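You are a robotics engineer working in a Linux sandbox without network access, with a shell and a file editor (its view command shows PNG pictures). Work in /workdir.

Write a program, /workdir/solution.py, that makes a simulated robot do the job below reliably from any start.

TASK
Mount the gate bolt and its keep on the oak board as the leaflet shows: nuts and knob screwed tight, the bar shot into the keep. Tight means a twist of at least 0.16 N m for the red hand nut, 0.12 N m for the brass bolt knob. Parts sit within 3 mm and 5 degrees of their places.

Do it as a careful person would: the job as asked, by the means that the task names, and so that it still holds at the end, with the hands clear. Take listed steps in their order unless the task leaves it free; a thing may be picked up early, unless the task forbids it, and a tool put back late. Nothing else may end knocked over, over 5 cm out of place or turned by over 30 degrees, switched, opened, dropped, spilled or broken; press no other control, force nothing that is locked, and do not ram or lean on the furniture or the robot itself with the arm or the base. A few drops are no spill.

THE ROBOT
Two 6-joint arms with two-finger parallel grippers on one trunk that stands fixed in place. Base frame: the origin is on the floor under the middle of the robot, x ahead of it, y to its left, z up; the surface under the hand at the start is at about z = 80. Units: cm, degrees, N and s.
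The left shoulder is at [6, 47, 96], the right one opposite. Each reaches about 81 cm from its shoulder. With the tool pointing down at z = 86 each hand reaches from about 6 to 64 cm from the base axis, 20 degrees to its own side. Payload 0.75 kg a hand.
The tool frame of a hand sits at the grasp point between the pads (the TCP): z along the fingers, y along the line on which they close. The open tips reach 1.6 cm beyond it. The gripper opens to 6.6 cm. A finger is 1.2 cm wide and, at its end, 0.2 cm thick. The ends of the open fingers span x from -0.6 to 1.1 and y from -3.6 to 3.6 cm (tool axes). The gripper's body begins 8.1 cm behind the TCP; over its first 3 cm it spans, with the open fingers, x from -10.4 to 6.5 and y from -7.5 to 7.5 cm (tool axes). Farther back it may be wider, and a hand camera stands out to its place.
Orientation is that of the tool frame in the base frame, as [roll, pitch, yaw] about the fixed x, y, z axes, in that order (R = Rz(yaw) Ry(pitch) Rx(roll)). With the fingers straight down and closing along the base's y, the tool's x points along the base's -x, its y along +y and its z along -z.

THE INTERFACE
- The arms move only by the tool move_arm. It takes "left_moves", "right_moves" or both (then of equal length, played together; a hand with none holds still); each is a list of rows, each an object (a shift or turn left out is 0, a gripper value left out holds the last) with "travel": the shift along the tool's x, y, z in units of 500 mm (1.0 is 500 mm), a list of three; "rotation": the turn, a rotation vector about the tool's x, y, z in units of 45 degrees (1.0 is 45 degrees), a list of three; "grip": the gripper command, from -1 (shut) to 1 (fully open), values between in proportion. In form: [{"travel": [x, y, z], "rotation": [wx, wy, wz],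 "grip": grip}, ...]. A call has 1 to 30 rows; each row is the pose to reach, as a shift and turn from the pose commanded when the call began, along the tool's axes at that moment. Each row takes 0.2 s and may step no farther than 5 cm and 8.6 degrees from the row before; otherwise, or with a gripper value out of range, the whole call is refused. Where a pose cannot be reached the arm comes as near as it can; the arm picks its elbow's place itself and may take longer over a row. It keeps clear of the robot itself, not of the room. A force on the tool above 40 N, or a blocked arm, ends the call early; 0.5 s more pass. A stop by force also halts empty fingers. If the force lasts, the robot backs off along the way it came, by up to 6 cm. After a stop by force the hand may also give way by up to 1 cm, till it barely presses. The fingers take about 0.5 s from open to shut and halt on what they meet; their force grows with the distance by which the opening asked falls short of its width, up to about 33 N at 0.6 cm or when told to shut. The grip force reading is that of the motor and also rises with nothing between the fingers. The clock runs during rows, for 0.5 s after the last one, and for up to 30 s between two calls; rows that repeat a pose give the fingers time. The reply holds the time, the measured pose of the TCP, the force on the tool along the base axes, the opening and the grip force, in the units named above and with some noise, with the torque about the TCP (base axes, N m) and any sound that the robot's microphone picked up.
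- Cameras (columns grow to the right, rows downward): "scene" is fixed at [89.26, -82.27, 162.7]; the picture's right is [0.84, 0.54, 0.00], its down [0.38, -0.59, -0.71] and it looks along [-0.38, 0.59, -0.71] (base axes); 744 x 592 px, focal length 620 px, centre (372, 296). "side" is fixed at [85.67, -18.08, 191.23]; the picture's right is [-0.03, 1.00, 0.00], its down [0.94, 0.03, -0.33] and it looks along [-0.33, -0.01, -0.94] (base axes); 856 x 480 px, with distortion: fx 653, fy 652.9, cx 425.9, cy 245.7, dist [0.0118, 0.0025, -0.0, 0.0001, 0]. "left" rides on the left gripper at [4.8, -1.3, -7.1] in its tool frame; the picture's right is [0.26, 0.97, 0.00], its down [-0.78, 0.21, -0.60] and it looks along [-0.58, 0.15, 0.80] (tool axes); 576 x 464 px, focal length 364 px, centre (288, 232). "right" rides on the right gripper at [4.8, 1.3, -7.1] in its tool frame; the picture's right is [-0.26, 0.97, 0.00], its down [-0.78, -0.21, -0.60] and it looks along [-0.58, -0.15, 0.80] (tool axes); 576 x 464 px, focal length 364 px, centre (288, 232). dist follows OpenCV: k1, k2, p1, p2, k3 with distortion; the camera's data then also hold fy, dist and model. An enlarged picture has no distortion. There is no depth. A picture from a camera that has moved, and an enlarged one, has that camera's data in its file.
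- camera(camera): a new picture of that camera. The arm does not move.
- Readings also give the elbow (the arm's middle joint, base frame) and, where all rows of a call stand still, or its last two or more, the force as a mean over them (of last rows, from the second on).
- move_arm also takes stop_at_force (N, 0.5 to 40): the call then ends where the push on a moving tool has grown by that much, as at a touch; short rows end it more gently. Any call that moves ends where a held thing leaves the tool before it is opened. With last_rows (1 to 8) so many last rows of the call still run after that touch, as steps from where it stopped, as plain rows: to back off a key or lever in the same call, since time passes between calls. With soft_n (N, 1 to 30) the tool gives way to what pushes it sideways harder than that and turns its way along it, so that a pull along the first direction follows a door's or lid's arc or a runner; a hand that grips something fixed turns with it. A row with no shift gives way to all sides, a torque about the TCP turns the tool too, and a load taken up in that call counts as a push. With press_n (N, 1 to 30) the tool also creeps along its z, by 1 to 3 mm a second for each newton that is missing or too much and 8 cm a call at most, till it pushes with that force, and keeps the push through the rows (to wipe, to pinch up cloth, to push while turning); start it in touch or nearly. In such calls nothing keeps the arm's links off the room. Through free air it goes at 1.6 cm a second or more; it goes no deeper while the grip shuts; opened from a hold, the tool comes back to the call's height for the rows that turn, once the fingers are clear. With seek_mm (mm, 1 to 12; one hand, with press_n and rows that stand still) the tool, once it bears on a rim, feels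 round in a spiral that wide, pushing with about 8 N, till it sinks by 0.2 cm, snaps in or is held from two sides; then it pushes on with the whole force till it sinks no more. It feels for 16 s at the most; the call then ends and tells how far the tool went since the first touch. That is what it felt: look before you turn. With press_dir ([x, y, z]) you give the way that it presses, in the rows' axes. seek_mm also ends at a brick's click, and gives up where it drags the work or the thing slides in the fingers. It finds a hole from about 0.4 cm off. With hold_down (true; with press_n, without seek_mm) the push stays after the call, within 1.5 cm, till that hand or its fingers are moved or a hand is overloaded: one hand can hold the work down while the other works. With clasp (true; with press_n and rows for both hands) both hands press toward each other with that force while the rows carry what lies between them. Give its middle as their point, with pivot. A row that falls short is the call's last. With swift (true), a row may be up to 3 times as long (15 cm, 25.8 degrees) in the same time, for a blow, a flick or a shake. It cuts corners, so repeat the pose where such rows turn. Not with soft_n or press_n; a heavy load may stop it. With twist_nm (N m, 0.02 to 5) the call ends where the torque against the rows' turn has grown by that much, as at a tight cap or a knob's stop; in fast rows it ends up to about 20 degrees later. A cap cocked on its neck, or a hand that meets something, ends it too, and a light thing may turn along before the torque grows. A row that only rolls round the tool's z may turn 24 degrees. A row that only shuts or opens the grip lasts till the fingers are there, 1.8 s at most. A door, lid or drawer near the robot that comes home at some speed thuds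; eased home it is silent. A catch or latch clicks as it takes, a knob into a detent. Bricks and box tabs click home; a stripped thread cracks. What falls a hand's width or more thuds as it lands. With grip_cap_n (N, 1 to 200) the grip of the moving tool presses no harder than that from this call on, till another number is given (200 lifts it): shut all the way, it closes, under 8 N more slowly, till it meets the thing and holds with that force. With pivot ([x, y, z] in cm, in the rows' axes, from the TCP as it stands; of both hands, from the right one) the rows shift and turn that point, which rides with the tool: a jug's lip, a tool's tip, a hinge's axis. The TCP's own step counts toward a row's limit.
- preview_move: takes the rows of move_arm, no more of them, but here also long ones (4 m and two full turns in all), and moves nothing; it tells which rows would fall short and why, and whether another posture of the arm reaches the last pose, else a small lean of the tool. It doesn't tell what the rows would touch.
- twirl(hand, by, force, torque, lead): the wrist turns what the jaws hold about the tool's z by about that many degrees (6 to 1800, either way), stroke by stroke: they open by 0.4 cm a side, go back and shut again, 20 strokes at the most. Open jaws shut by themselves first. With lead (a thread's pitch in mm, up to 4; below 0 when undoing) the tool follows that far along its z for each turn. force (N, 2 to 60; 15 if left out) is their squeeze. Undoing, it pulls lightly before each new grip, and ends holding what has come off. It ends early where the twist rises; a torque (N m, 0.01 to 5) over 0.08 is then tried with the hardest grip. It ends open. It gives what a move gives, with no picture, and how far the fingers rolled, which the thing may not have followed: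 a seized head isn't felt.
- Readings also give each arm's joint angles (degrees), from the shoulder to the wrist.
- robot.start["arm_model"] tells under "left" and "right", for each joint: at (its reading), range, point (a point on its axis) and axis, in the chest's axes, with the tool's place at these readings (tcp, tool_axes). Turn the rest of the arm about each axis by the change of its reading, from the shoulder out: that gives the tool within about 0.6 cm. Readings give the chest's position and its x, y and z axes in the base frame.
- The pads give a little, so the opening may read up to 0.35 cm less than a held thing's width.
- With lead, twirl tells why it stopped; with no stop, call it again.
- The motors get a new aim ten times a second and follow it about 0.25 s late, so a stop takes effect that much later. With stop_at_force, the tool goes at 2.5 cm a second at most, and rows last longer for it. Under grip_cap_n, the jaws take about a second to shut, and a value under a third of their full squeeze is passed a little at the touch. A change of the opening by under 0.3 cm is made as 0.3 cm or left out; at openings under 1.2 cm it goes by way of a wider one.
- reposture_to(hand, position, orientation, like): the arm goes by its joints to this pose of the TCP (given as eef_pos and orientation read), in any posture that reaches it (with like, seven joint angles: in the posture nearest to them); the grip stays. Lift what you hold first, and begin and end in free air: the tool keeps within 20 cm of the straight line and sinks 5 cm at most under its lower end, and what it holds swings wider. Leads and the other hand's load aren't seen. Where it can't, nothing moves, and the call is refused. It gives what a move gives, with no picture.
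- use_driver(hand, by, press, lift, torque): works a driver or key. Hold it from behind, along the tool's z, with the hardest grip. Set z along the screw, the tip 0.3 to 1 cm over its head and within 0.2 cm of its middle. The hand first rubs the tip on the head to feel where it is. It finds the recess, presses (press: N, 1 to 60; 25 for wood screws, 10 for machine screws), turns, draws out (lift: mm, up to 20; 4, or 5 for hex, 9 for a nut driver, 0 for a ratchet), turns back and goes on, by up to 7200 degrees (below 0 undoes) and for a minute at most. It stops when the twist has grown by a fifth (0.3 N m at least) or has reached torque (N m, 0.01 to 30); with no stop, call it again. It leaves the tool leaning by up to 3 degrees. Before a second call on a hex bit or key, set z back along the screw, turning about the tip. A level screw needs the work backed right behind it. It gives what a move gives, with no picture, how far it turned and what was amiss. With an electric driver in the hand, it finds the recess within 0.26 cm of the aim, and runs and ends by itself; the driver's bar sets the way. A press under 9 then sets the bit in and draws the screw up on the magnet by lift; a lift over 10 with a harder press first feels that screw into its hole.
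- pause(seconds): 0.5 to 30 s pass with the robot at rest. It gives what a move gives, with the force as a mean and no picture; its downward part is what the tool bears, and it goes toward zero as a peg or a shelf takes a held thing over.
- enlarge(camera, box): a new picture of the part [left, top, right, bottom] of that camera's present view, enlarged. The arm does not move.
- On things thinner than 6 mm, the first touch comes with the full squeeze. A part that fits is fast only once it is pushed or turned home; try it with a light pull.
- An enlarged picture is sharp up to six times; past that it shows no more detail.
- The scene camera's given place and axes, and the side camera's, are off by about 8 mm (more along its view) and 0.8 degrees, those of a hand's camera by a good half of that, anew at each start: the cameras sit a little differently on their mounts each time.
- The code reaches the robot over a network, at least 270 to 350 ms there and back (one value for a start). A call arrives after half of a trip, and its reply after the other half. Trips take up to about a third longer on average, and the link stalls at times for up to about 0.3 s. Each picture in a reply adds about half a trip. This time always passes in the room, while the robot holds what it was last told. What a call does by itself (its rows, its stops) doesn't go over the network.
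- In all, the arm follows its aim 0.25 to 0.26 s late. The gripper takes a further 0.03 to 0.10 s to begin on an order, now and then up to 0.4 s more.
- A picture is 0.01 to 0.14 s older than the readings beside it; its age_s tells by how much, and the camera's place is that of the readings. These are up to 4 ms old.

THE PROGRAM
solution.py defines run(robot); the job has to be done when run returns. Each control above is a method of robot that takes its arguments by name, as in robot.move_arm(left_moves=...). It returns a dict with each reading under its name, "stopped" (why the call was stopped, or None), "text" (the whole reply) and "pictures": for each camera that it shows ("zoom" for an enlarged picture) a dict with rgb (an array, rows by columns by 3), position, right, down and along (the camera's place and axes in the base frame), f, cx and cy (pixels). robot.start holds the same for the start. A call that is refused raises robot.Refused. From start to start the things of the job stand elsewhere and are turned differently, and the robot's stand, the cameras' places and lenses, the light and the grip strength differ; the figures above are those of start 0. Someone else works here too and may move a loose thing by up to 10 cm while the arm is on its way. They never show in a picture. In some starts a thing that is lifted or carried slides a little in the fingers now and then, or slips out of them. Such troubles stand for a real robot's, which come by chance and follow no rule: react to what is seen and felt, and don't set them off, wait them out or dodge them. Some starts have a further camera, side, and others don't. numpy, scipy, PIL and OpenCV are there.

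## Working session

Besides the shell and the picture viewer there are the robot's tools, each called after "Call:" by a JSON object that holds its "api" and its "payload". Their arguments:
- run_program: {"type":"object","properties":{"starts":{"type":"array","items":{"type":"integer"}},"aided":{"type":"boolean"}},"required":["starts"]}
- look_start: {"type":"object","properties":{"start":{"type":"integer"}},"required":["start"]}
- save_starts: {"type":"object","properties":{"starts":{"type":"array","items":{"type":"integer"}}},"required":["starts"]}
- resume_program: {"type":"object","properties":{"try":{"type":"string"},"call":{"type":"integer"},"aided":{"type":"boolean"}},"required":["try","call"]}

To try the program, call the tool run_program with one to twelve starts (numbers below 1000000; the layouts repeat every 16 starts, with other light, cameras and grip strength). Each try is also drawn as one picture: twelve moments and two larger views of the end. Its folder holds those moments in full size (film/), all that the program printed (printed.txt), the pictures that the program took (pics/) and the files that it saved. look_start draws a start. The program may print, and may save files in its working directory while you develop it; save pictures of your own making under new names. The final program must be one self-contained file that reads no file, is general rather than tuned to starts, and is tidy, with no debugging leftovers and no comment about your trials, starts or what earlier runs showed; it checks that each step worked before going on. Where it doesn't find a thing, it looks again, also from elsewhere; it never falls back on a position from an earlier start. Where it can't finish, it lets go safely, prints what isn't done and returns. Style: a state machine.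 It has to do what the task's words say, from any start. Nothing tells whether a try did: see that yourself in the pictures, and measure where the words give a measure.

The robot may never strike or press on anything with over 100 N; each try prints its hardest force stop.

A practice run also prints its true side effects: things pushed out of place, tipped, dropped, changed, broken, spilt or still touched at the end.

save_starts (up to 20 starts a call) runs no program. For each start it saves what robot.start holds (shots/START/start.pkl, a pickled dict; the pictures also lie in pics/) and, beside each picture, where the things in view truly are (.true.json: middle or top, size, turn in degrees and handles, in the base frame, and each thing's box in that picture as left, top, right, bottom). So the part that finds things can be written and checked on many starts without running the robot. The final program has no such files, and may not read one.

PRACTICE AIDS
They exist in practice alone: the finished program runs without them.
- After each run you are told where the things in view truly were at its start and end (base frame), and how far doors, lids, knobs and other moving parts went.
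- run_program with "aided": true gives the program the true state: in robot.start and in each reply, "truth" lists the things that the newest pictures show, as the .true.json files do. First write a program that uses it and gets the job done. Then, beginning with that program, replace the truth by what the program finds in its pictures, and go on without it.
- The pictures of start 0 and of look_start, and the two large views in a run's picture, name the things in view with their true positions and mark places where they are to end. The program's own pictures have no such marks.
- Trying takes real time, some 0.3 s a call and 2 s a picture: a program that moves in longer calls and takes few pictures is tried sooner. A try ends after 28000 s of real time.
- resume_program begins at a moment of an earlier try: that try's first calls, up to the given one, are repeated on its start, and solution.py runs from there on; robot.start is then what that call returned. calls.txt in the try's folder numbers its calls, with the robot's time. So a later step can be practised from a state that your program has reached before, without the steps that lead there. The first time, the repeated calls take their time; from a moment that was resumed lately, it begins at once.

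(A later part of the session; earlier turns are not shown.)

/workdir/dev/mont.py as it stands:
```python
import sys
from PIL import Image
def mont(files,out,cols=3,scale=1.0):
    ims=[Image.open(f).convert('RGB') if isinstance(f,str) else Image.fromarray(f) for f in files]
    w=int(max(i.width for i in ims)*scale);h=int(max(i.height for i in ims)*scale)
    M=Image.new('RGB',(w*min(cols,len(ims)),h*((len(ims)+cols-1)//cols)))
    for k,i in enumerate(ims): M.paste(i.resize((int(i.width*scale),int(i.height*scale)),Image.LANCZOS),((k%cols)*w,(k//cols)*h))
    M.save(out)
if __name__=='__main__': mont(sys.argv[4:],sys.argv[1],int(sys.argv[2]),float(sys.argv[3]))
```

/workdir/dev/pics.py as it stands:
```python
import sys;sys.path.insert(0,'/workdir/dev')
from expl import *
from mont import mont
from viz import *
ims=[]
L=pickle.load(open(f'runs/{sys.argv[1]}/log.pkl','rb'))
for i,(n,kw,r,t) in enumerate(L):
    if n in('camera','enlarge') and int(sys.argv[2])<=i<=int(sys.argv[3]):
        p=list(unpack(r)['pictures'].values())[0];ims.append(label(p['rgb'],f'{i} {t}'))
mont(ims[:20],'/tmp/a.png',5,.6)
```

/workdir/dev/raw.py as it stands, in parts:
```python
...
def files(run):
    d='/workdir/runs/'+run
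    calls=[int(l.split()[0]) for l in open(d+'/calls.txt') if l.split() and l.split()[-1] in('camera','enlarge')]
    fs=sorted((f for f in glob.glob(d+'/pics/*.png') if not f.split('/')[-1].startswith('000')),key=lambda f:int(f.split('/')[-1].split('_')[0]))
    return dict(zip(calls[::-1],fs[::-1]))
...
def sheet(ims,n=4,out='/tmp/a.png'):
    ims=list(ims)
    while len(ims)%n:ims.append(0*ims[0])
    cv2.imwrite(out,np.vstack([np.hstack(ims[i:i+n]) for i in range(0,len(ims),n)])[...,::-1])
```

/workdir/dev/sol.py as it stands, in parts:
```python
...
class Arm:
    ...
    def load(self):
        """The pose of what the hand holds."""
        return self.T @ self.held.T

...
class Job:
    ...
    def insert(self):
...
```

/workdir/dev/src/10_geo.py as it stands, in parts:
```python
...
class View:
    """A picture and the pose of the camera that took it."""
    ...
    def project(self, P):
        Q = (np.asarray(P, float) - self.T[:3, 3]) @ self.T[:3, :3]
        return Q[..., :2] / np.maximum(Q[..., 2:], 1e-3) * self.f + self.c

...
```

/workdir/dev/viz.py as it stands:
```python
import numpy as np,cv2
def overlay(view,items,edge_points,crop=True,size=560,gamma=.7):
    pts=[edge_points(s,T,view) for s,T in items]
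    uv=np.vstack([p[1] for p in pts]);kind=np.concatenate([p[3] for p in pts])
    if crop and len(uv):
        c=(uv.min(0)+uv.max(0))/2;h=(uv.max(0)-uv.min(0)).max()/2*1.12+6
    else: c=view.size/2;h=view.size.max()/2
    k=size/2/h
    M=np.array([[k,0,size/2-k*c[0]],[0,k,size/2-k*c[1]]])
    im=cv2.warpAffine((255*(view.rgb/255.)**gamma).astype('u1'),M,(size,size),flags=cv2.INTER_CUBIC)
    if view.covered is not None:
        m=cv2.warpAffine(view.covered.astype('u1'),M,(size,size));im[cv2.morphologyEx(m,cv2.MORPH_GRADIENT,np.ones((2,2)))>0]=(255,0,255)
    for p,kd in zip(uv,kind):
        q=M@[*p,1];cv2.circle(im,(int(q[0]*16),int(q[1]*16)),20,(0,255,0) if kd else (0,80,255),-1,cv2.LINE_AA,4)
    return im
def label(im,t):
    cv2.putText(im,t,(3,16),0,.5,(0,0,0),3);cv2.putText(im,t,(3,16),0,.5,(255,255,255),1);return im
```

View /workdir/runs/044_start87/film.png

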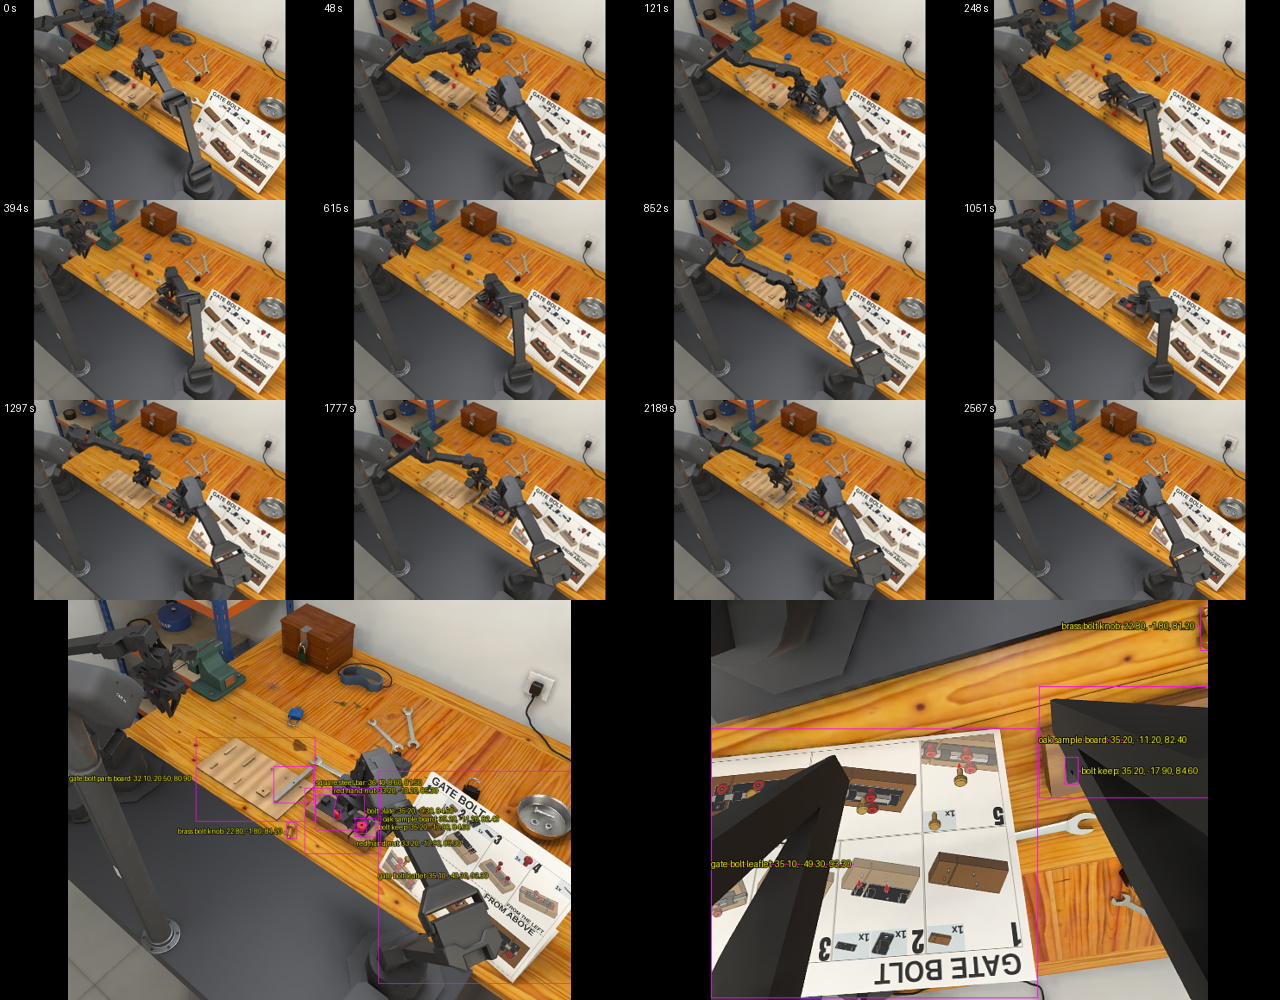

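View /workdir/runs/044_start86/film.png

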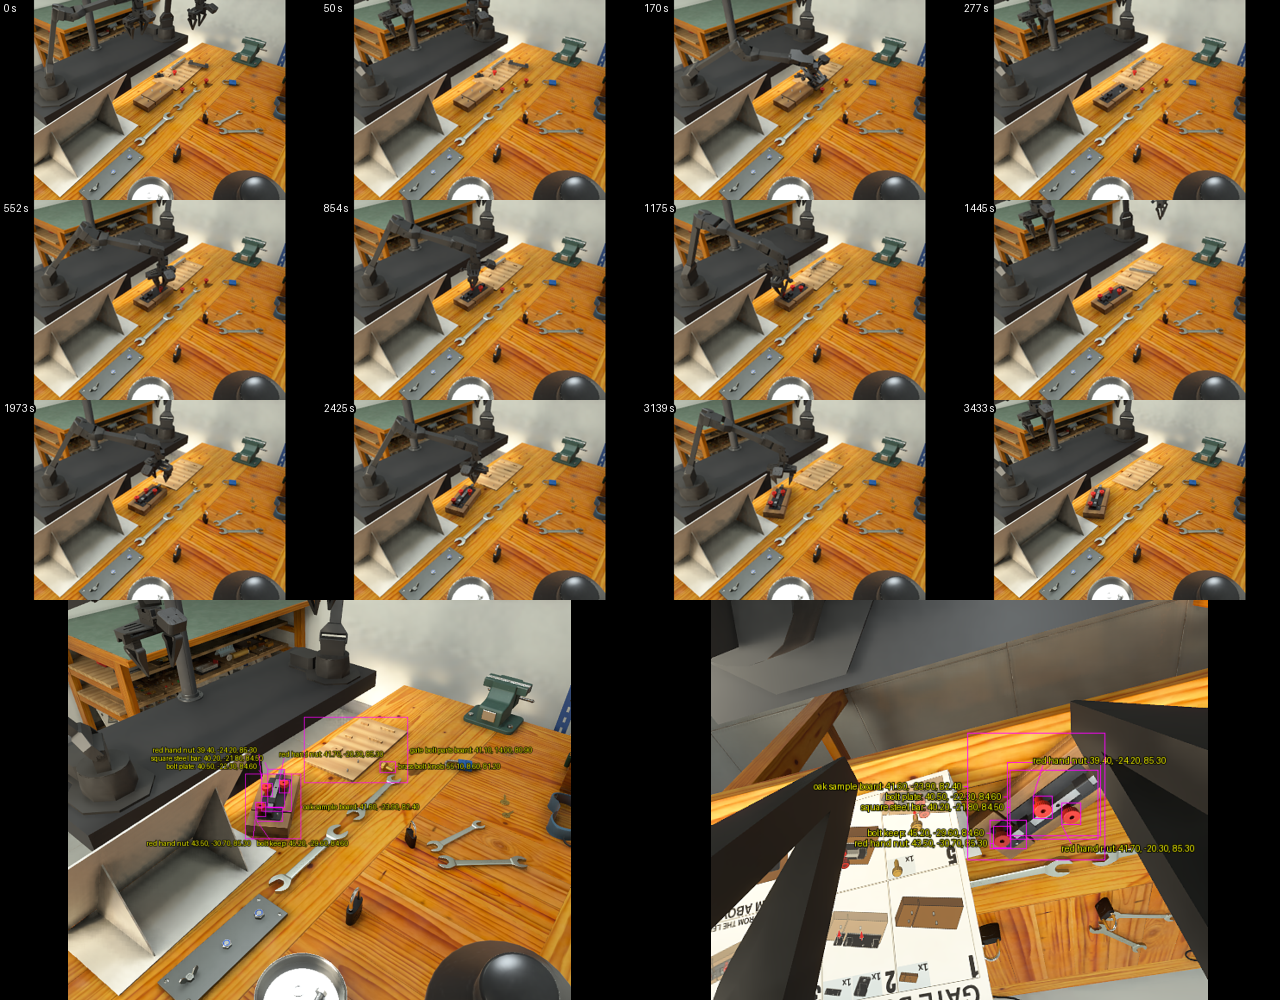

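View /workdir/runs/044_start83/film.png

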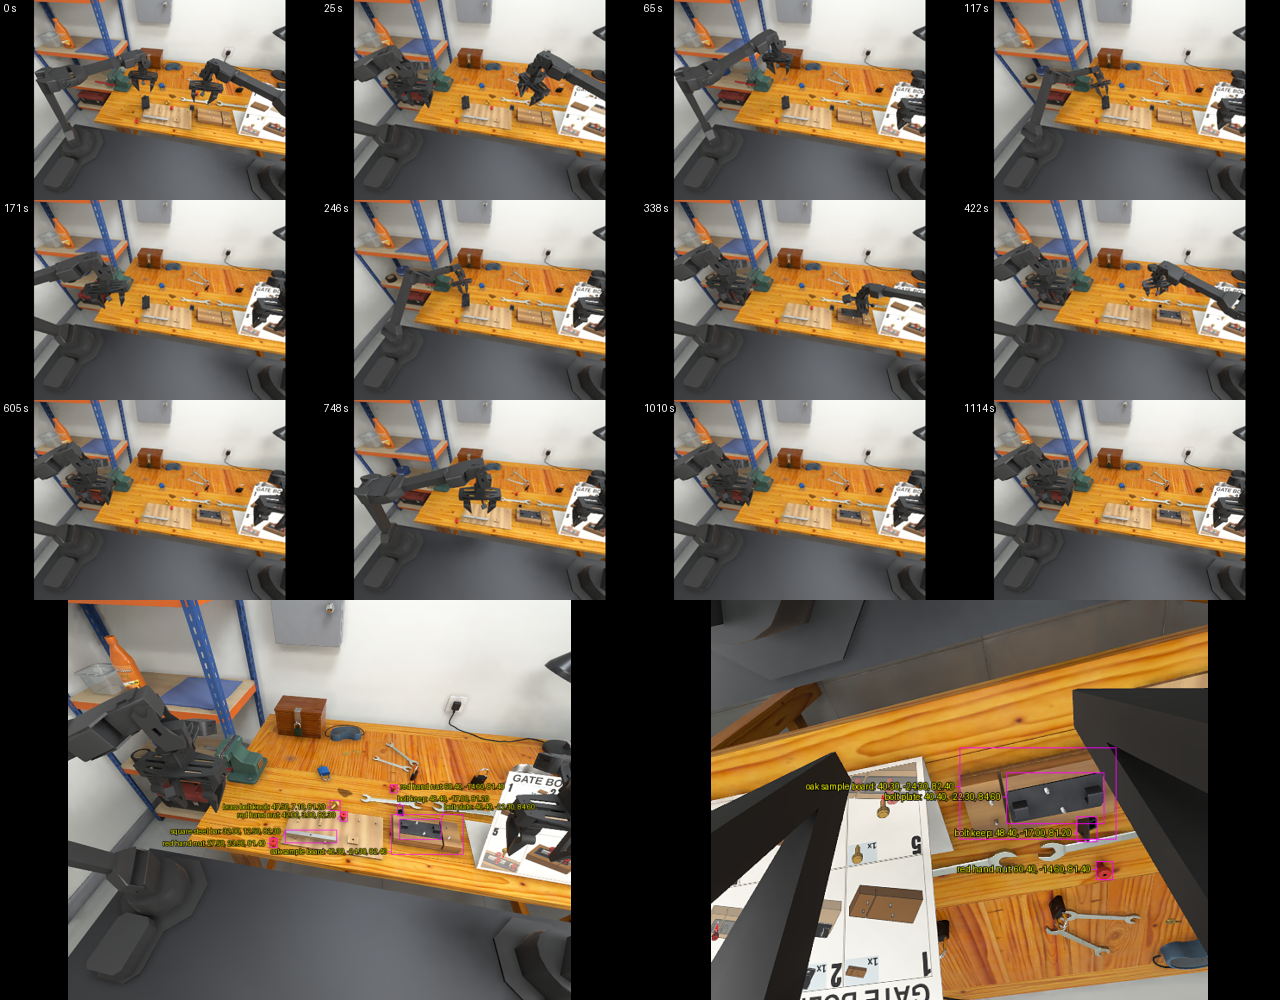

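```bash
cd /workdir; cat > /tmp/a.py <<'E'
import sys;sys.path.insert(0,'/workdir/dev')
from raw import *
run=sys.argv[1];F=files(run);calls=sorted(F)
sel=[int(a) for a in sys.argv[2:]]
ims=[]
for c in sel:
    c=min(calls,key=lambda k:abs(k-c));im=cv2.imread(F[c])[...,::-1]
    im=cv2.resize(im,(480,386));ims.append(label(im.copy(),f'{c} {F[c].split("/")[-1]}'))
sheet(ims,3 if len(ims)<10 else 4)
E
cp /tmp/a.py dev/pics.py
python - <<'E'
import sys;sys.path.insert(0,'/workdir/dev')
from raw import *
F=files('044_start86')
T={int(l.split()[0]):l.split()[1] for l in open('/workdir/runs/044_start86/calls.txt')}
for c in sorted(F):
    if 640<c<1000:
        p=json.load(open(F[c][:-4]+'.json'));print(c,T[c],F[c].split('/')[-1][:-4].split('_')[1],np.round(p['position']).astype(int),end=' | ')
E
```

```text
642 1385.9 right [ 13 -25 118] | 644 1389.3 right [ 14  -5 116] | 646 1392.4 right [ 26  -4 113] | 648 1396.9 right [ 30 -11 113] | 650 1400.7 right [ 34  -9 109] | 652 1403.8 right [ 37 -23 115] | 654 1406.9 right [ 26 -19 117] | 656 1410.3 right [ 35 -36 115] | 658 1413.3 right [ 23 -35 118] | 662 1420.4 left [ 12  24 118] | 664 1423.9 left [ 13   5 117] | 666 1426.9 left [ 26   3 113] | 668 1431.3 left [ 30  10 114] | 670 1435.3 left [ 34   8 110] | 672 1438.3 left [ 37  22 116] | 674 1441.2 left [ 25  18 118] | 676 1444.6 left [ 35  34 116] | 678 1447.7 left [ 23  34 118] | 681 1478.5 zoom [31 10 90] | 684 1482.5 zoom [32 11 88] | 691 1494.1 zoom [34 11 89] | 693 1500.6 left [50  8 95] | 694 1501.2 zoom [50  8 95] | 696 1505.4 zoom [47 11 92] | 698 1508.7 zoom [47 11 89] | 699 1509.5 zoom [105 -86 154] | 701 1513.8 zoom [105 -86 154] | 706 1522.8 zoom [105 -86 154] | 708 1526.6 zoom [105 -86 154] | 710 1530.1 zoom [105 -86 154] | 712 1533.7 zoom [105 -86 154] | 714 1537.2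 zoom [105 -86 154] | 720 1552.6 right [47 -2 95] | 721 1553.1 zoom [47 -2 95] | 731 1569.6 zoom [105 -86 154] | 733 1573.9 zoom [105 -86 154] | 738 1584.8 zoom [105 -86 154] | 740 1588.6 zoom [105 -86 154] | 743 1593.0 right [47 -6 98] | 744 1593.6 zoom [47 -6 98] | 747 1598.6 right [47 -3 97] | 748 1599.2 zoom [47 -3 97] | 755 1614.6 right [47 -5 97] | 756 1615.2 zoom [47 -5 97] | 759 1620.0 right [47 -5 97] | 760 1620.5 zoom [47 -5 97] | 767 1635.2 right [46 -5 96] | 768 1635.8 zoom [46 -5 96] | 771 1640.6 right [47 -5 97] | 772 1641.2 zoom [47 -5 97] | 780 1657.8 right [46 -6 97] | 781 1658.3 zoom [46 -6 97] | 784 1663.3 right [46 -5 97] | 785 1663.8 zoom [46 -5 97] | 793 1680.4 right [46 -6 97] | 794 1680.9 zoom [46 -6 97] | 797 1685.9 right [46 -5 97] | 798 1686.4 zoom [46 -5 97] | 809 1708.0 right [46 -6 97] | 810 1708.6 zoom [46 -6 97] | 813 1713.5 right [46 -5 97] | 814 1714.1 zoom [46 -5 97] | 825 1735.9 right [46 -6 97] | 826 1736.5 zoom [46 -6 97] | 834 1752.2 right [ 12 -26 115] | 836 1755.7 right [ 14  -7 113] | 838 1758.9 right [ 27  -6 109] | 840 1763.4 right [ 26 -10 110] | 842 1767.3 right [ 34 -10 106] | 844 1770.4 right [ 36 -24 112] | 846 1773.5 right [ 25 -20 114] | 848 1777.0 right [ 33 -37 112] | 850 1780.1 right [ 21 -37 115] | 854 1786.5 left [ 12  25 115] | 856 1790.0 left [ 13   6 114] | 858 1793.0 left [ 26   5 110] | 860 1797.5 left [ 26   9 110] | 862 1801.3 left [ 33   9 107] | 864 1804.4 left [ 36  23 113] | 866 1807.2 left [ 25  19 115] | 868 1810.6 left [ 34  36 113] | 870 1813.7 left [ 21  35 115] | 874 1848.8 right [46 -5 95] | 875 1849.3 zoom [46 -5 95] | 886 1870.8 right [45 -6 96] | 887 1871.3 zoom [45 -6 96] | 890 1876.3 right [45 -6 97] | 891 1876.9 zoom [45 -6 97] | 900 1895.2 right [45 -6 97] | 901 1895.7 zoom [45 -6 97] | 904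 1900.7 right [45 -6 97] | 905 1901.3 zoom [45 -6 97] | 916 1923.0 right [45 -6 97] | 917 1923.5 zoom [45 -6 97] | 920 1928.6 right [45 -6 97] | 921 1929.2 zoom [45 -6 97] | 928 1944.0 right [45 -6 96] | 929 1944.6 zoom [45 -6 96] | 932 1950.1 right [45 -3 96] | 933 1950.7 zoom [45 -3 96] | 944 1972.8 right [45 -5 96] | 945 1973.4 zoom [45 -5 96] | 948 1978.5 right [44 -4 97] | 949 1979.1 zoom [44 -4 97] | 959 1999.1 right [44 -5 97] | 960 1999.6 zoom [44 -5 97] | 963 2004.7 right [44 -4 97] | 964 2005.2 zoom [44 -4 97] | 972 2021.8 right [44 -5 97] | 973 2022.4 zoom [44 -5 97] | 981 2038.8 right [ 14 -26 117] | 983 2042.2 right [ 14  -6 115] | 985 2045.3 right [ 27  -5 111] | 987 2049.7 right [ 31 -13 112] | 989 2053.6 right [ 35 -10 109] | 991 2056.7 right [ 38 -24 114] | 993 2059.5 right [ 27 -20 116] | 995 2062.9 right [ 35 -36 114] | 997 2066.0 right [ 24 -37 117] | 
```

```bash
cd /workdir; python dev/pics.py 044_start86 714 721 731 733 738 740 744 756 768 785 826 875
```

```text
(no output)
```

View /tmp/a.png

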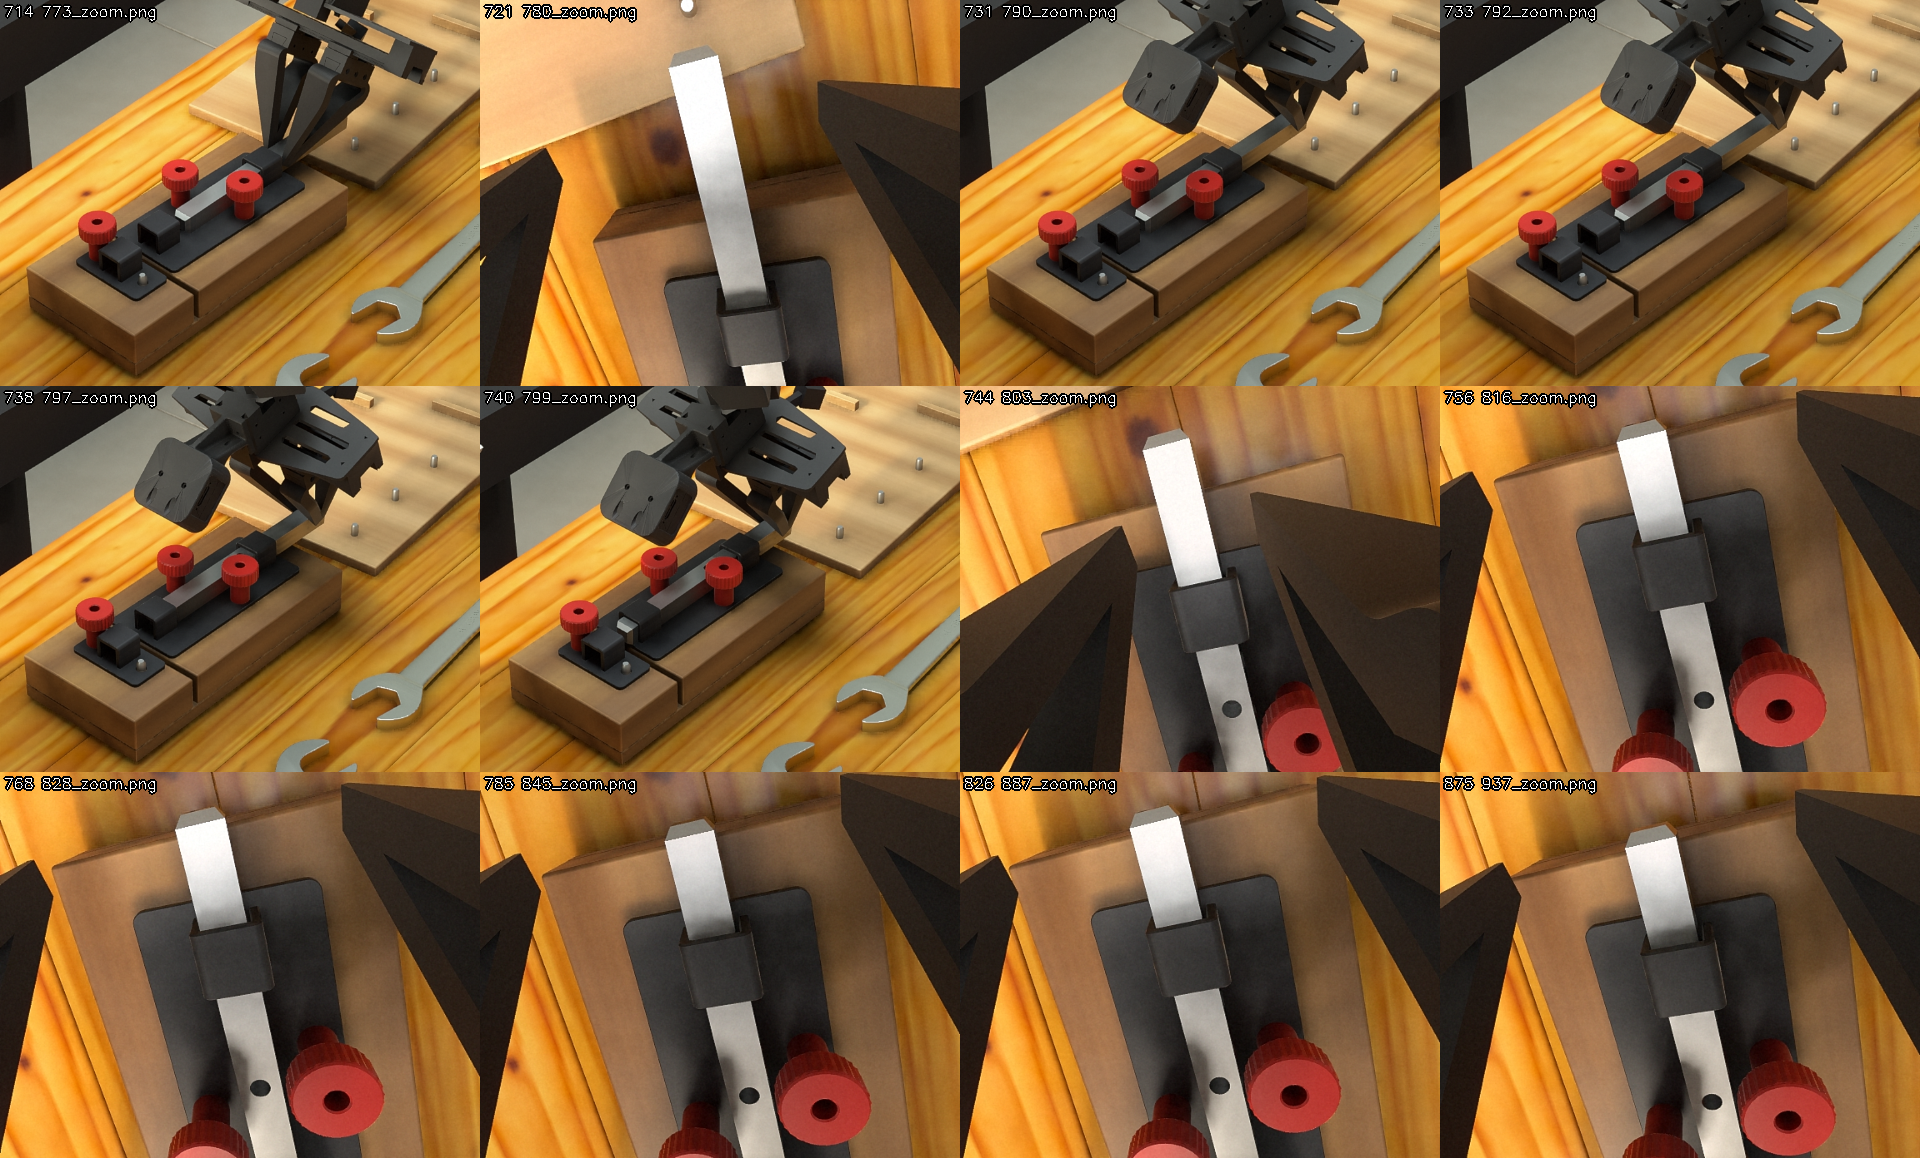

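```bash
cd /workdir; cat > /tmp/b.py <<'E'
import sys;sys.path.insert(0,'/workdir/dev')
from raw import *
F=files('044_start86')
ims=[]
for c in (836,838,840,842,844,846,848,850):
    f=F[c];p=json.load(open(f[:-4]+'.json'));p['rgb']=cv2.imread(f)[...,::-1].copy();v=View(p)
    uv=v.project(np.array([40.5,-20.,85]))
    x,y=np.clip(uv,[80,70],[496,394]).astype(int)
    im=p['rgb'][y-70:y+70,x-80:x+80]
    im=(255*(im/255.)**0.6).astype('u1')
    ims.append(label(cv2.resize(im,(480,420),interpolation=cv2.INTER_CUBIC),str(c)))
sheet(ims,4)
E
python /tmp/b.py; cat dev/src/20_shape.py | sed -n 1,140p
```

```text
# ---------------------------------------------------------------- shapes, and fitting them to pictures

# A material is told from its surroundings by one mix of R, G and B that is higher inside it.
ANY, BLACK, RED, STEEL = range(4)
SIGHT_LINE = np.r_[0.1:1:0.1, 1:4.5:0.2][:, None]
MIX = np.array([[0, 0, 0], [-1, 0, 0.6], [1, -2, 1], [-0.35, 0, 1]], float)


class Shape:
    """The edges of a rigid thing, with enough of its volume to tell which of them a camera sees."""

    def __init__(self, step, inner=0.4, graze=0.0):
        """inner is the weight of edges within the outline. An edge counts as hidden if the line of sight to it
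        clears the body by less than the share graze of the distance."""
        self.step, self.rows, self.limbs, self.boxes, self.rounds = step, [], [], [], []
        self.inner, self.margin = inner, 0.03 - graze * SIGHT_LINE

    def edge(self, a, b, n1, n2, kind=ANY, smooth=False, weight=1.0, face=False):
        a, b = np.array(a, float), np.array(b, float)
        length = np.linalg.norm(b - a)
        count = max(1, round(length / self.step))
        weight *= min(1.0, length / self.step)
        for t in (np.arange(count) + 0.5) / count:
            self.rows.append([*(a + t * (b - a)), *((b - a) / length), *n1, *n2, kind, smooth, weight, face])

    def prism(self, outline, lo, hi, kind, axes=(0, 1, 2), weights=(1.0, 1.0), face=False):
        """An anticlockwise outline in the first two axes, drawn out along the third."""
        A = np.eye(3)[list(axes)]
        pts = np.array(outline, float) @ A[:2]
        sides = unit(np.roll(pts, -1, 0) - pts)
        normals = np.cross(sides, A[2])
        for i, a in enumerate(pts):
            b = pts[(i + 1) % len(pts)]
            if weights[0]:
                self.edge(a + lo * A[2], b + lo * A[2], -A[2], normals[i], kind, weight=weights[0])
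            self.edge(a + hi * A[2], b + hi * A[2], A[2], normals[i], kind, weight=weights[1], face=face)
            if weights[0]:
                smooth = normals[i] @ normals[i - 1] > 0.5
                self.edge(a + lo * A[2], a + hi * A[2], normals[i - 1], normals[i], kind, smooth, weights[0])

    def ring(self, centre, r, n1, n2, kind, weight=1.0, count=None, face=False, smooth=False):
        """A circle about z; the normals of the faces that meet in it are given as (outward, up)."""
        count = count or max(12, round(2 * np.pi * r / self.step))
        for t in np.arange(count) * 2 * np.pi / count:
            out, up = np.array([np.cos(t), np.sin(t), 0]), np.array([0, 0, 1.0])
            self.rows.append([*(centre + r * out), -out[1], out[0], 0, *(n1[0] * out + n1[1] * up),
                              *(n2[0] * out + n2[1] * up), kind, smooth, weight, face])

    def lathe(self, xy, profile, kind, weight=1.0, foot=1.0):
        """A turned body; the profile lists (radius, height) from the bottom up, and may have a weight for each."""
        pts, weights = np.array(profile, float), np.broadcast_to(weight, len(profile))
        sides = unit(np.diff(pts, axis=0))
        normals = np.vstack([[0, -1], sides[:, ::-1] * [1, -1], [0, 1]])
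        for i, (r, z) in enumerate(pts):
            if i or foot:
                self.ring(np.array([*xy, z]), r, normals[i], normals[i + 1], kind, weights[i] * (1 if i else foot),
                          smooth=normals[i] @ normals[i + 1] > 0.9)
        for a, b, n, weight in zip(pts, pts[1:], normals[1:], weights[1:]):
            if b[1] > a[1]:
                self.limbs.append((np.array([*xy, 0.0]), a, b, n, kind, weight))
        self.rounds.append((np.array(xy, float), pts))

    def solid(self, lo, hi):
        self.boxes.append((np.array(lo, float), np.array(hi, float)))

    def inside(self, P, margin=np.array([0.03])):
        hit = np.zeros(P.shape[:-1], bool)
        for lo, hi in self.boxes:
            hit |= ((P > lo + margin) & (P < hi - margin)).all(-1)
        for xy, pts in self.rounds:
            r = np.interp(P[..., 2], pts[:, 1], pts[:, 0], left=-1, right=-1)
            hit |= np.hypot(P[..., 0] - xy[0], P[..., 1] - xy[1]) < r - margin[..., 0]
        return hit

    def seen(self, eye):
        """Points of the edges seen from eye: place, tangent, outward direction, material and weight."""
        rows = [np.asarray(self.rows)]
        self.rows = rows[0]
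        for origin, a, b, n, kind, weight in self.limbs:
            d = eye - origin
            reach = (a[0] * n[0] - (d[2] - a[1]) * n[1]) / (n[0] * max(np.hypot(*d[:2]), 1e-6))
            if abs(reach) < 1:
                count = max(1, round(np.linalg.norm(b - a) / min(self.step, 0.2)))
                for t in np.arctan2(d[1], d[0]) + np.arccos(reach) * np.array([1, -1]):
                    B = np.array([[np.cos(t), np.sin(t), 0], [0, 0, 1]])
                    normal, look = n @ B, 0.01 * unit(d - a @ B)
                    rows.append([[*(origin + (a + s * (b - a)) @ B), *(unit(b - a) @ B), *(normal + look),
                                  *(normal - look), kind, 1, weight, 0] for s in (np.arange(count) + 0.5) / count])
        rows = np.vstack(rows)
        to_eye = unit(eye - rows[:, :3])
        f1, f2 = (rows[:, 6:9] * to_eye).sum(1) > 0, (rows[:, 9:12] * to_eye).sum(1) > 0
        keep = (f1 ^ f2) | (f1 & f2 & (rows[:, 13] == 0))
        rows, to_eye, crease, f1 = rows[keep], to_eye[keep], (f1 & f2)[keep], f1[keep]
        line = to_eye[:, None] * SIGHT_LINE
        keep = ~self.inside(rows[:, None, :3] + line, self.margin).any(1)
        face = (rows[:, 15] > 0) & f1
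        inner = ~face & (crease | self.inside(rows[:, None, :3] - line).any(1))
        out = np.where(face[:, None], rows[:, 9:12] - rows[:, 6:9] * (rows[:, 6:9] * rows[:, 9:12]).sum(1)[:, None],
                       rows[:, 6:9] + rows[:, 9:12])
        kind = np.where(inner, ANY, rows[:, 12]).astype(int)
        weight = rows[:, 14] * np.where(inner, self.inner, 1.0)
        return rows[keep, :3], rows[keep, 3:6], out[keep], kind[keep], weight[keep]


class Group:
    """Shapes at given poses that are fitted as one. Screens are further shapes that only hide them;
    if marks are given, only the edges close to these points count."""

    def __init__(self, members, screens=(), marks=None):
        self.members, self.screens, self.marks = list(members), list(screens), marks

    def seen(self, eye):
        found = []
        for i, (shape, T) in enumerate(self.members):
            P, D, out, kind, weight = shape.seen(apply(inv(T), eye))
            P, free = apply(T, P), np.ones(len(P), bool)
            if self.marks is not None:
                free = np.linalg.norm(P[:, None] - self.marks, axis=2).min(1) < 0.9
            line = P[:, None] + unit(eye - P)[:, None] * SIGHT_LINE
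            for other, place in self.members[:i] + self.members[i + 1:] + self.screens:
                free &= ~other.inside(apply(inv(place), line)).any(1)
            found.append([a[free] for a in (P, D @ T[:3, :3].T, out @ T[:3, :3].T, kind, weight)])
        return [np.concatenate(a) for a in zip(*found)]


def rounded(a, b, r):
    turn = np.radians([0, 30, 60, 90])
    return [((a - r) * sx + r * np.cos(t + k * np.pi / 2), (b - r) * sy + r * np.sin(t + k * np.pi / 2))
            for k, (sx, sy) in enumerate([(1, 1), (-1, 1), (-1, -1), (1, -1)]) for t in turn]


SHEET, GUIDE_TOP, GUIDE_OUT, GUIDE_IN, HOLE_R = 0.3, 2.0, 0.97, 0.73, 0.36


def fitting(half, guides, holes):
    """The bolt plate or the keep: a sheet with holes, under square guides that run along x."""
    s = Shape(0.25)
    s.prism(rounded(half, 2.9, 0.4), 0, SHEET, BLACK, weights=(0.7, 1.0))
```

View /tmp/a.png

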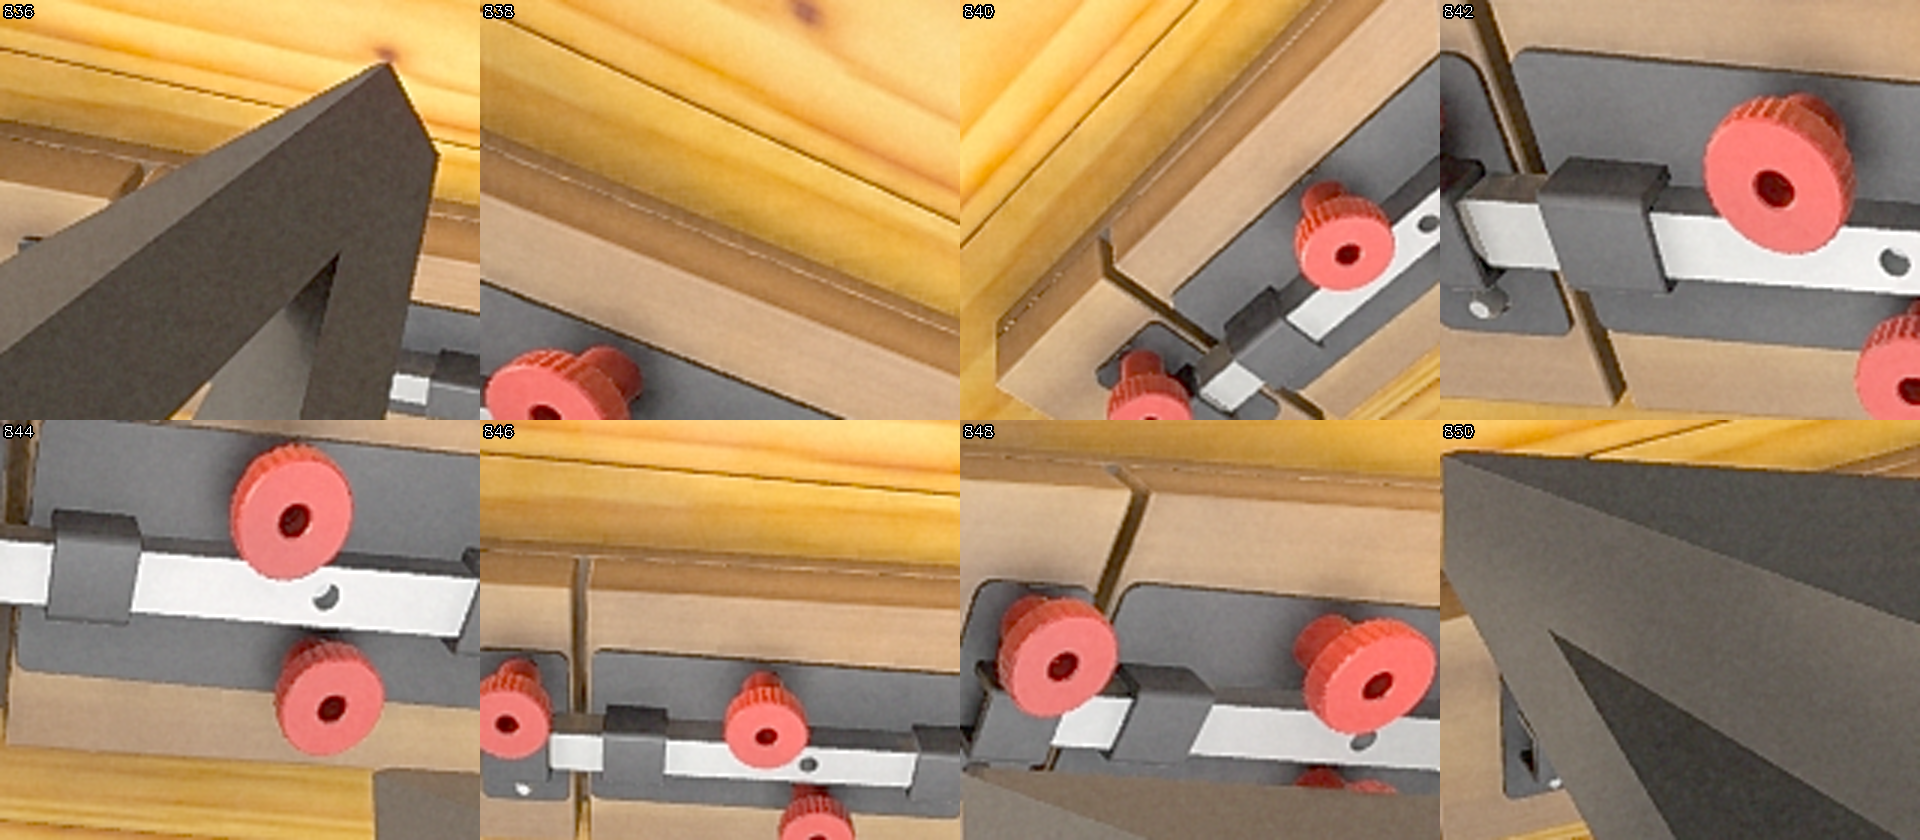

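```bash
cd /workdir; sed -n 140,352p dev/src/20_shape.py
```

```text
    s.prism(rounded(half, 2.9, 0.4), 0, SHEET, BLACK, weights=(0.7, 1.0))
    s.solid([-half + 0.05, -2.85, 0], [half - 0.05, 2.85, SHEET])
    o, i, top, roof = GUIDE_OUT, GUIDE_IN, GUIDE_TOP, GUIDE_TOP - GUIDE_OUT + GUIDE_IN
    arch = [(i, SHEET), (o, SHEET), (o, top - 0.2), (o - 0.06, top - 0.06), (o - 0.2, top), (0.2 - o, top),
            (0.06 - o, top - 0.06), (-o, top - 0.2), (-o, SHEET), (-i, SHEET), (-i, roof), (i, roof)]
    for x in guides:
        s.prism(arch, x - 1, x + 1, BLACK, axes=(1, 2, 0))
        s.solid([x - 1, 0.05 - o, roof], [x + 1, o - 0.05, top])
        s.solid([x - 1, i, 0], [x + 1, o, top - 0.1])
        s.solid([x - 1, -o, 0], [x + 1, -i, top - 0.1])
    for x, y in holes:
        s.ring(np.array([x, y, SHEET]), HOLE_R, (0, 1), (-1, 0), ANY, 1.2)
    return s


OAK_TOP, STUD_TOP, PLATE_X, KEEP_X = 3.6, 1.2, -2.0, 6.7
STUDS = [(PLATE_X - 1, 2), (PLATE_X + 1, -2), (KEEP_X, -2)]
TRAY_STANDS = [((x - a, y - b, 0), (x + a, y + b, 0.85)) for x, y, a, b in (
    (-12, -4.8, 0.35, 1.5), (-2, -4.8, 0.35, 1.5), (-13, 3.1, 0.35, 2.6), (-5, 3.1, 0.35, 2.6), (6.9, -3.3, 1.7, 1.5),
    (2.5, 5, 0.25, 0.25), (8.25, 5, 0.25, 0.25), (14, 5, 0.25, 0.25))]
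LEAFLET_PANEL, LEAFLET_SLOPE = 30.0, rot(-28 * X)


def stud(s, xy, top=STUD_TOP, weight=2.0):
    s.lathe(xy, [(0.3, 0), (0.3, top - 0.12), (0.2, top)], STEEL, weight, foot=0.3)


def oak_board():
    s = Shape(0.4)
    for a, b in ((-10.5, 4.66), (5.06, 10.5)):
        s.solid([a, -5, -OAK_TOP], [b, 5, 0])
        for y in (-4.98, 4.98):
            s.edge((a, y, -0.03), (b, y, -0.03), Z, np.sign(y) * Y)
        for x, side in ((a, -1), (b, 1)):
            s.edge((x, -5, -0.03), (x, 5, -0.03), Z, side * X)
    for xy in STUDS:
        stud(s, xy)
    stud(s, (KEEP_X, 2), 0.9)
    return s


def hand_nut():
    s = Shape(0.15)
    s.lathe((0, 0), [(0.65, 0), (0.65, 1.8), (1.19, 1.8), (1.19, 2.8)], RED, foot=0.7)
    s.ring(np.array([0, 0, 2.8]), 0.32, (0, 1), (-1, 0), ANY)
    return s


def knob():
    s = Shape(0.15, inner=1.0, graze=0.05)
    s.lathe((0, 0), [(0.2, 0), (0.3, 0.12), (0.3, 0.7), (0.55, 0.7), (0.55, 2.93), (1.24, 3.48), (1.22, 4.36),
                     (0.9, 4.61), (0.5, 4.74), (0.05, 4.8)], ANY, [2.5] * 5 + [1] * 5)
    return s


def steel_bar(hole):
    s = Shape(0.3)
    h = 0.65
    for k in range(4):
        R = rot([90 * k, 0, 0])
        up, side = R @ [0, 0, 1.0], R @ [0, 1.0, 0]
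        s.edge(R @ [-8, h, h], R @ [8, h, h], up, side, ANY)
        for e in (-1, 1):
            slope = unit(up * 0.5 + [0.24 * e, 0, 0])
            s.edge(R @ [8 * e, -h, h], R @ [8 * e, h, h], up, slope, ANY, weight=1.5)
            s.edge(R @ [8.5 * e, -0.41, 0.41], R @ [8.5 * e, 0.41, 0.41], slope, (e, 0, 0), ANY, weight=3)
    if hole:
        s.ring(h * Z, 0.32, (0, 1), (-1, 0), ANY, 4.0, count=16)
    s.solid([-8, -h, -h], [8, h, h])
    s.solid([-8.5, -0.41, -0.41], [8.5, 0.41, 0.41])
    return s


def parts_board():
    s = Shape(0.6)
    s.prism([(16.5, 8.5), (-16.5, 8.5), (-16.5, -8.5), (16.5, -8.5)], -0.9, 0, ANY, weights=(0, 1.0))
    for lo, hi in TRAY_STANDS:
        s.prism([hi[:2], (lo[0], hi[1]), lo[:2], (hi[0], lo[1])], 0, hi[2], ANY, weights=(0, 2.0))
    return s


def leaflet():
    s = Shape(0.8)
    foot, top = np.array([0, -9.65, 0.1]), np.array([0, -9.65, 0]) + LEAFLET_PANEL * LEAFLET_SLOPE[:, 2]
    front = -LEAFLET_SLOPE[:, 1]
    for side in (-1, 1):
        s.edge(foot + 21 * side * X, top + 21 * side * X, front, side * X)
        s.edge((21 * side, -9.65, 0.2), (21 * side, 9.65, 0.2), Z, side * X)
    s.edge(foot - 21 * X, foot + 21 * X, front, -Z)
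    s.edge(top - 21 * X, top + 21 * X, front, Y)
    return s


def candidates(view, uv, normal, kind, span):
    """Looks across each edge point for steps in colour: the best three, as offsets and strengths."""
    step = max(0.5, span / 12)
    s = np.arange(-span - 2 * step, span + 2.01 * step, step)
    along = normal[:, ::-1] * [1, -1]
    grid, side = uv[:, None] + s[:, None] * normal[:, None], along[:, None] * max(1.2, step)
    strips = view.sample(np.hstack([grid - side, grid, grid + side]), max(0.7, 0.7 * step))
    strip = strips.reshape(len(uv), 3, len(s), 3).mean(1)
    change = strip[:, 2:] - strip[:, :-2]
    level = np.sqrt(strip[:, 1:-1].mean(2) + 25)
    plain = np.linalg.norm(change, axis=2) * 0.5
    strength = np.where(kind[:, None] == ANY, plain, -np.einsum("nsc,nc->ns", change, MIX[kind])) / level
    a, b, c = strength[:, :-2], strength[:, 1:-1], strength[:, 2:]
    peak = np.where((b > a) & (b >= c) & (b > 0), b, 0)
    offset = s[2:-2] + step * 0.5 * (a - c) / np.minimum(a - 2 * b + c, -1e-6)
    best = np.argsort(-peak, axis=1)[:, :3]
    peak, offset = np.take_along_axis(peak, best, 1), np.take_along_axis(offset, best, 1)
    return np.where(peak > 0, offset, 0), peak ** 2 / (peak ** 2 + 0.25) * (peak / (peak[:, :1] + 1e-6)) ** 0.5


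def edge_points(shape, T, view):
    P, D, out, kind, weight = shape.seen(apply(inv(T), view.T[:3, 3]))
    W = apply(T, P)
    uv = view.project(W)
    tangent = view.project(W + 0.01 * D @ T[:3, :3].T) - uv
    normal = unit(tangent[:, ::-1] * [1, -1] + 1e-9)
    normal *= np.where((normal * (view.project(W + 0.01 * out @ T[:3, :3].T) - uv)).sum(1) < 0, -1, 1)[:, None]
    depth = view.depth(W)
    weight = weight * np.clip(np.linalg.norm(tangent, axis=1) * depth / view.f / 0.007, 0, 1)
    ok = view.shows(W)
    return P[ok], uv[ok], normal[ok], kind[ok], weight[ok], depth[ok]


NUDGES = [nudged(np.eye(4), 1e-3 * e) for e in np.eye(6)]


def fit(sights, T, sigma, spans, prior=None, frame=np.eye(4)):
    """Moves the pose T until a shape's edges lie on the pictures' edges; sights pairs shapes with views.

    sigma (cm and degrees, at and along a frame in the shape) is how far it may stray from the prior pose,
    and spans are how far the edges are sought in each round. Returns the pose and the share of edges found.
    """
    prior = T if prior is None else prior
    R, p = frame[:3, :3], frame[:3, 3]
    A = np.block([[R.T, np.radians(np.cross(p, R.T))], [np.zeros((3, 3)), R.T]]) / np.asarray(sigma)[:, None]
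    stiff, share = A.T @ A, 0.0
    for span in spans:
        parts = []
        for shape, view in sights:
            P, uv, normal, kind, weight, depth = edge_points(shape, T, view)
            if len(P) < 6:
                continue
            scale = view.f / np.median(depth)
            pixels = max(2.5, span * scale)
            offset, strength = candidates(view, uv, normal, kind, pixels)
            J = np.stack([((view.project(apply(T @ step, P)) - uv) * normal).sum(1) * 1e3 for step in NUDGES], 1)
            noise = np.full(len(P), np.hypot(0.4, 0.012 * scale))
            parts.append((J, offset, strength, weight, np.full(len(P), pixels), noise))
        if not parts:
            return T, 0.0
        J, offset, strength, weight, pixels, noise = (np.concatenate(a) for a in zip(*parts))
        away = inv(T) @ prior
        x0, x = np.r_[away[:3, 3], rotvec(away[:3, :3])], np.zeros(6)
        for width in (0.7, 0.5, 0.4, 0.3, 0.22, 0.16, 0.16):
            tolerance = np.maximum(width * pixels, 1.3 * noise)
            miss = offset - (J @ x)[:, None]
            like = strength * np.exp(-0.5 * (miss / tolerance[:, None]) ** 2)
            total = like.sum(1) + 1e-9
            w = weight * total / (total + 0.15) / np.maximum(tolerance, noise) ** 2
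            H = J.T @ (J * w[:, None]) + stiff
            x = x + np.linalg.solve(H, J.T @ (w * (like * miss).sum(1) / total) + stiff @ (x0 - x))
        T = nudged(T, x)
        near = strength * np.exp(-0.5 * ((offset - (J @ x)[:, None]) / (2.5 * noise[:, None])) ** 2)
        share = near.max(1) @ weight / weight.sum()
    return T, share


def surest(fits):
    return max(fits, key=lambda found: found[1], default=(None, 0.0))


FINGER_TIP = 1.6
PAD = np.array([0.33, 0, FINGER_TIP])  # midway between the fingertips, in the tool's frame


def finger_corners(side, width, length):
    """The four corners of a finger's section at that distance from its tip, in the tool's frame."""
    x0, x1 = -0.163 - 0.367 * length, 0.83 + 0.189 * length
    y0, y1 = width / 2 + 0.1 * length, width / 2 + 0.147 + 0.455 * length
    return np.array([[x, side * y, FINGER_TIP - length] for x, y in ((x0, y0), (x1, y0), (x1, y1), (x0, y1))])


def fingers(width):
    s = Shape(0.12)
    for side in (-1, 1):
        tip, root = finger_corners(side, width, 0), finger_corners(side, width, 4.0)
        normals = unit(np.cross(np.roll(tip, -1, 0) - tip, tip - root)) * side
        for i in range(4):
            s.edge(tip[i], root[i], normals[i - 1], normals[i], BLACK, weight=0.4)
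            s.edge(tip[i], tip[(i + 1) % 4], (0, 0, 1), normals[i], BLACK, weight=2.0)
    return s


@functools.cache
def hand_balls(opening, sign, lengths=(0.45, 1.1, 2, 3.2, 4.5, 6)):
    """The hand's bulk as balls (x, y, z, radius) in the tool's frame."""
    balls = [[*p, 0] for side in (-1, 1) for length in lengths for p in finger_corners(side, opening, length)]
    for side in (-1, 1):
        balls += [[0, side * (opening / 2 + 2.2), -6.5, 2.2], [0, side * 2.8, -9.3, 2.7],
                  [-0.5, side * 5.7, -9.3, 2.2], [0.5, side * 5.7, -9.3, 2.2], [-8.3, side * 0.8, -10.4, 2.9]]
    return np.array(balls + [[-4.5, 0, -11.3, 2.9], [5.5, -1.3 * sign, -7.9, 1.6], [0, 0, -13, 3.7], [0, 0, -17, 3.5]])


def placed(T, balls):
    return np.c_[apply(T, balls[:, :3]), balls[:, 3]]


def apart(a, b):
    """How far each of the balls a is from the nearest of the balls b."""
    return (np.linalg.norm(a[:, None, :3] - b[:, :3], axis=2) - b[:, 3]).min(1) - a[:, 3]
```

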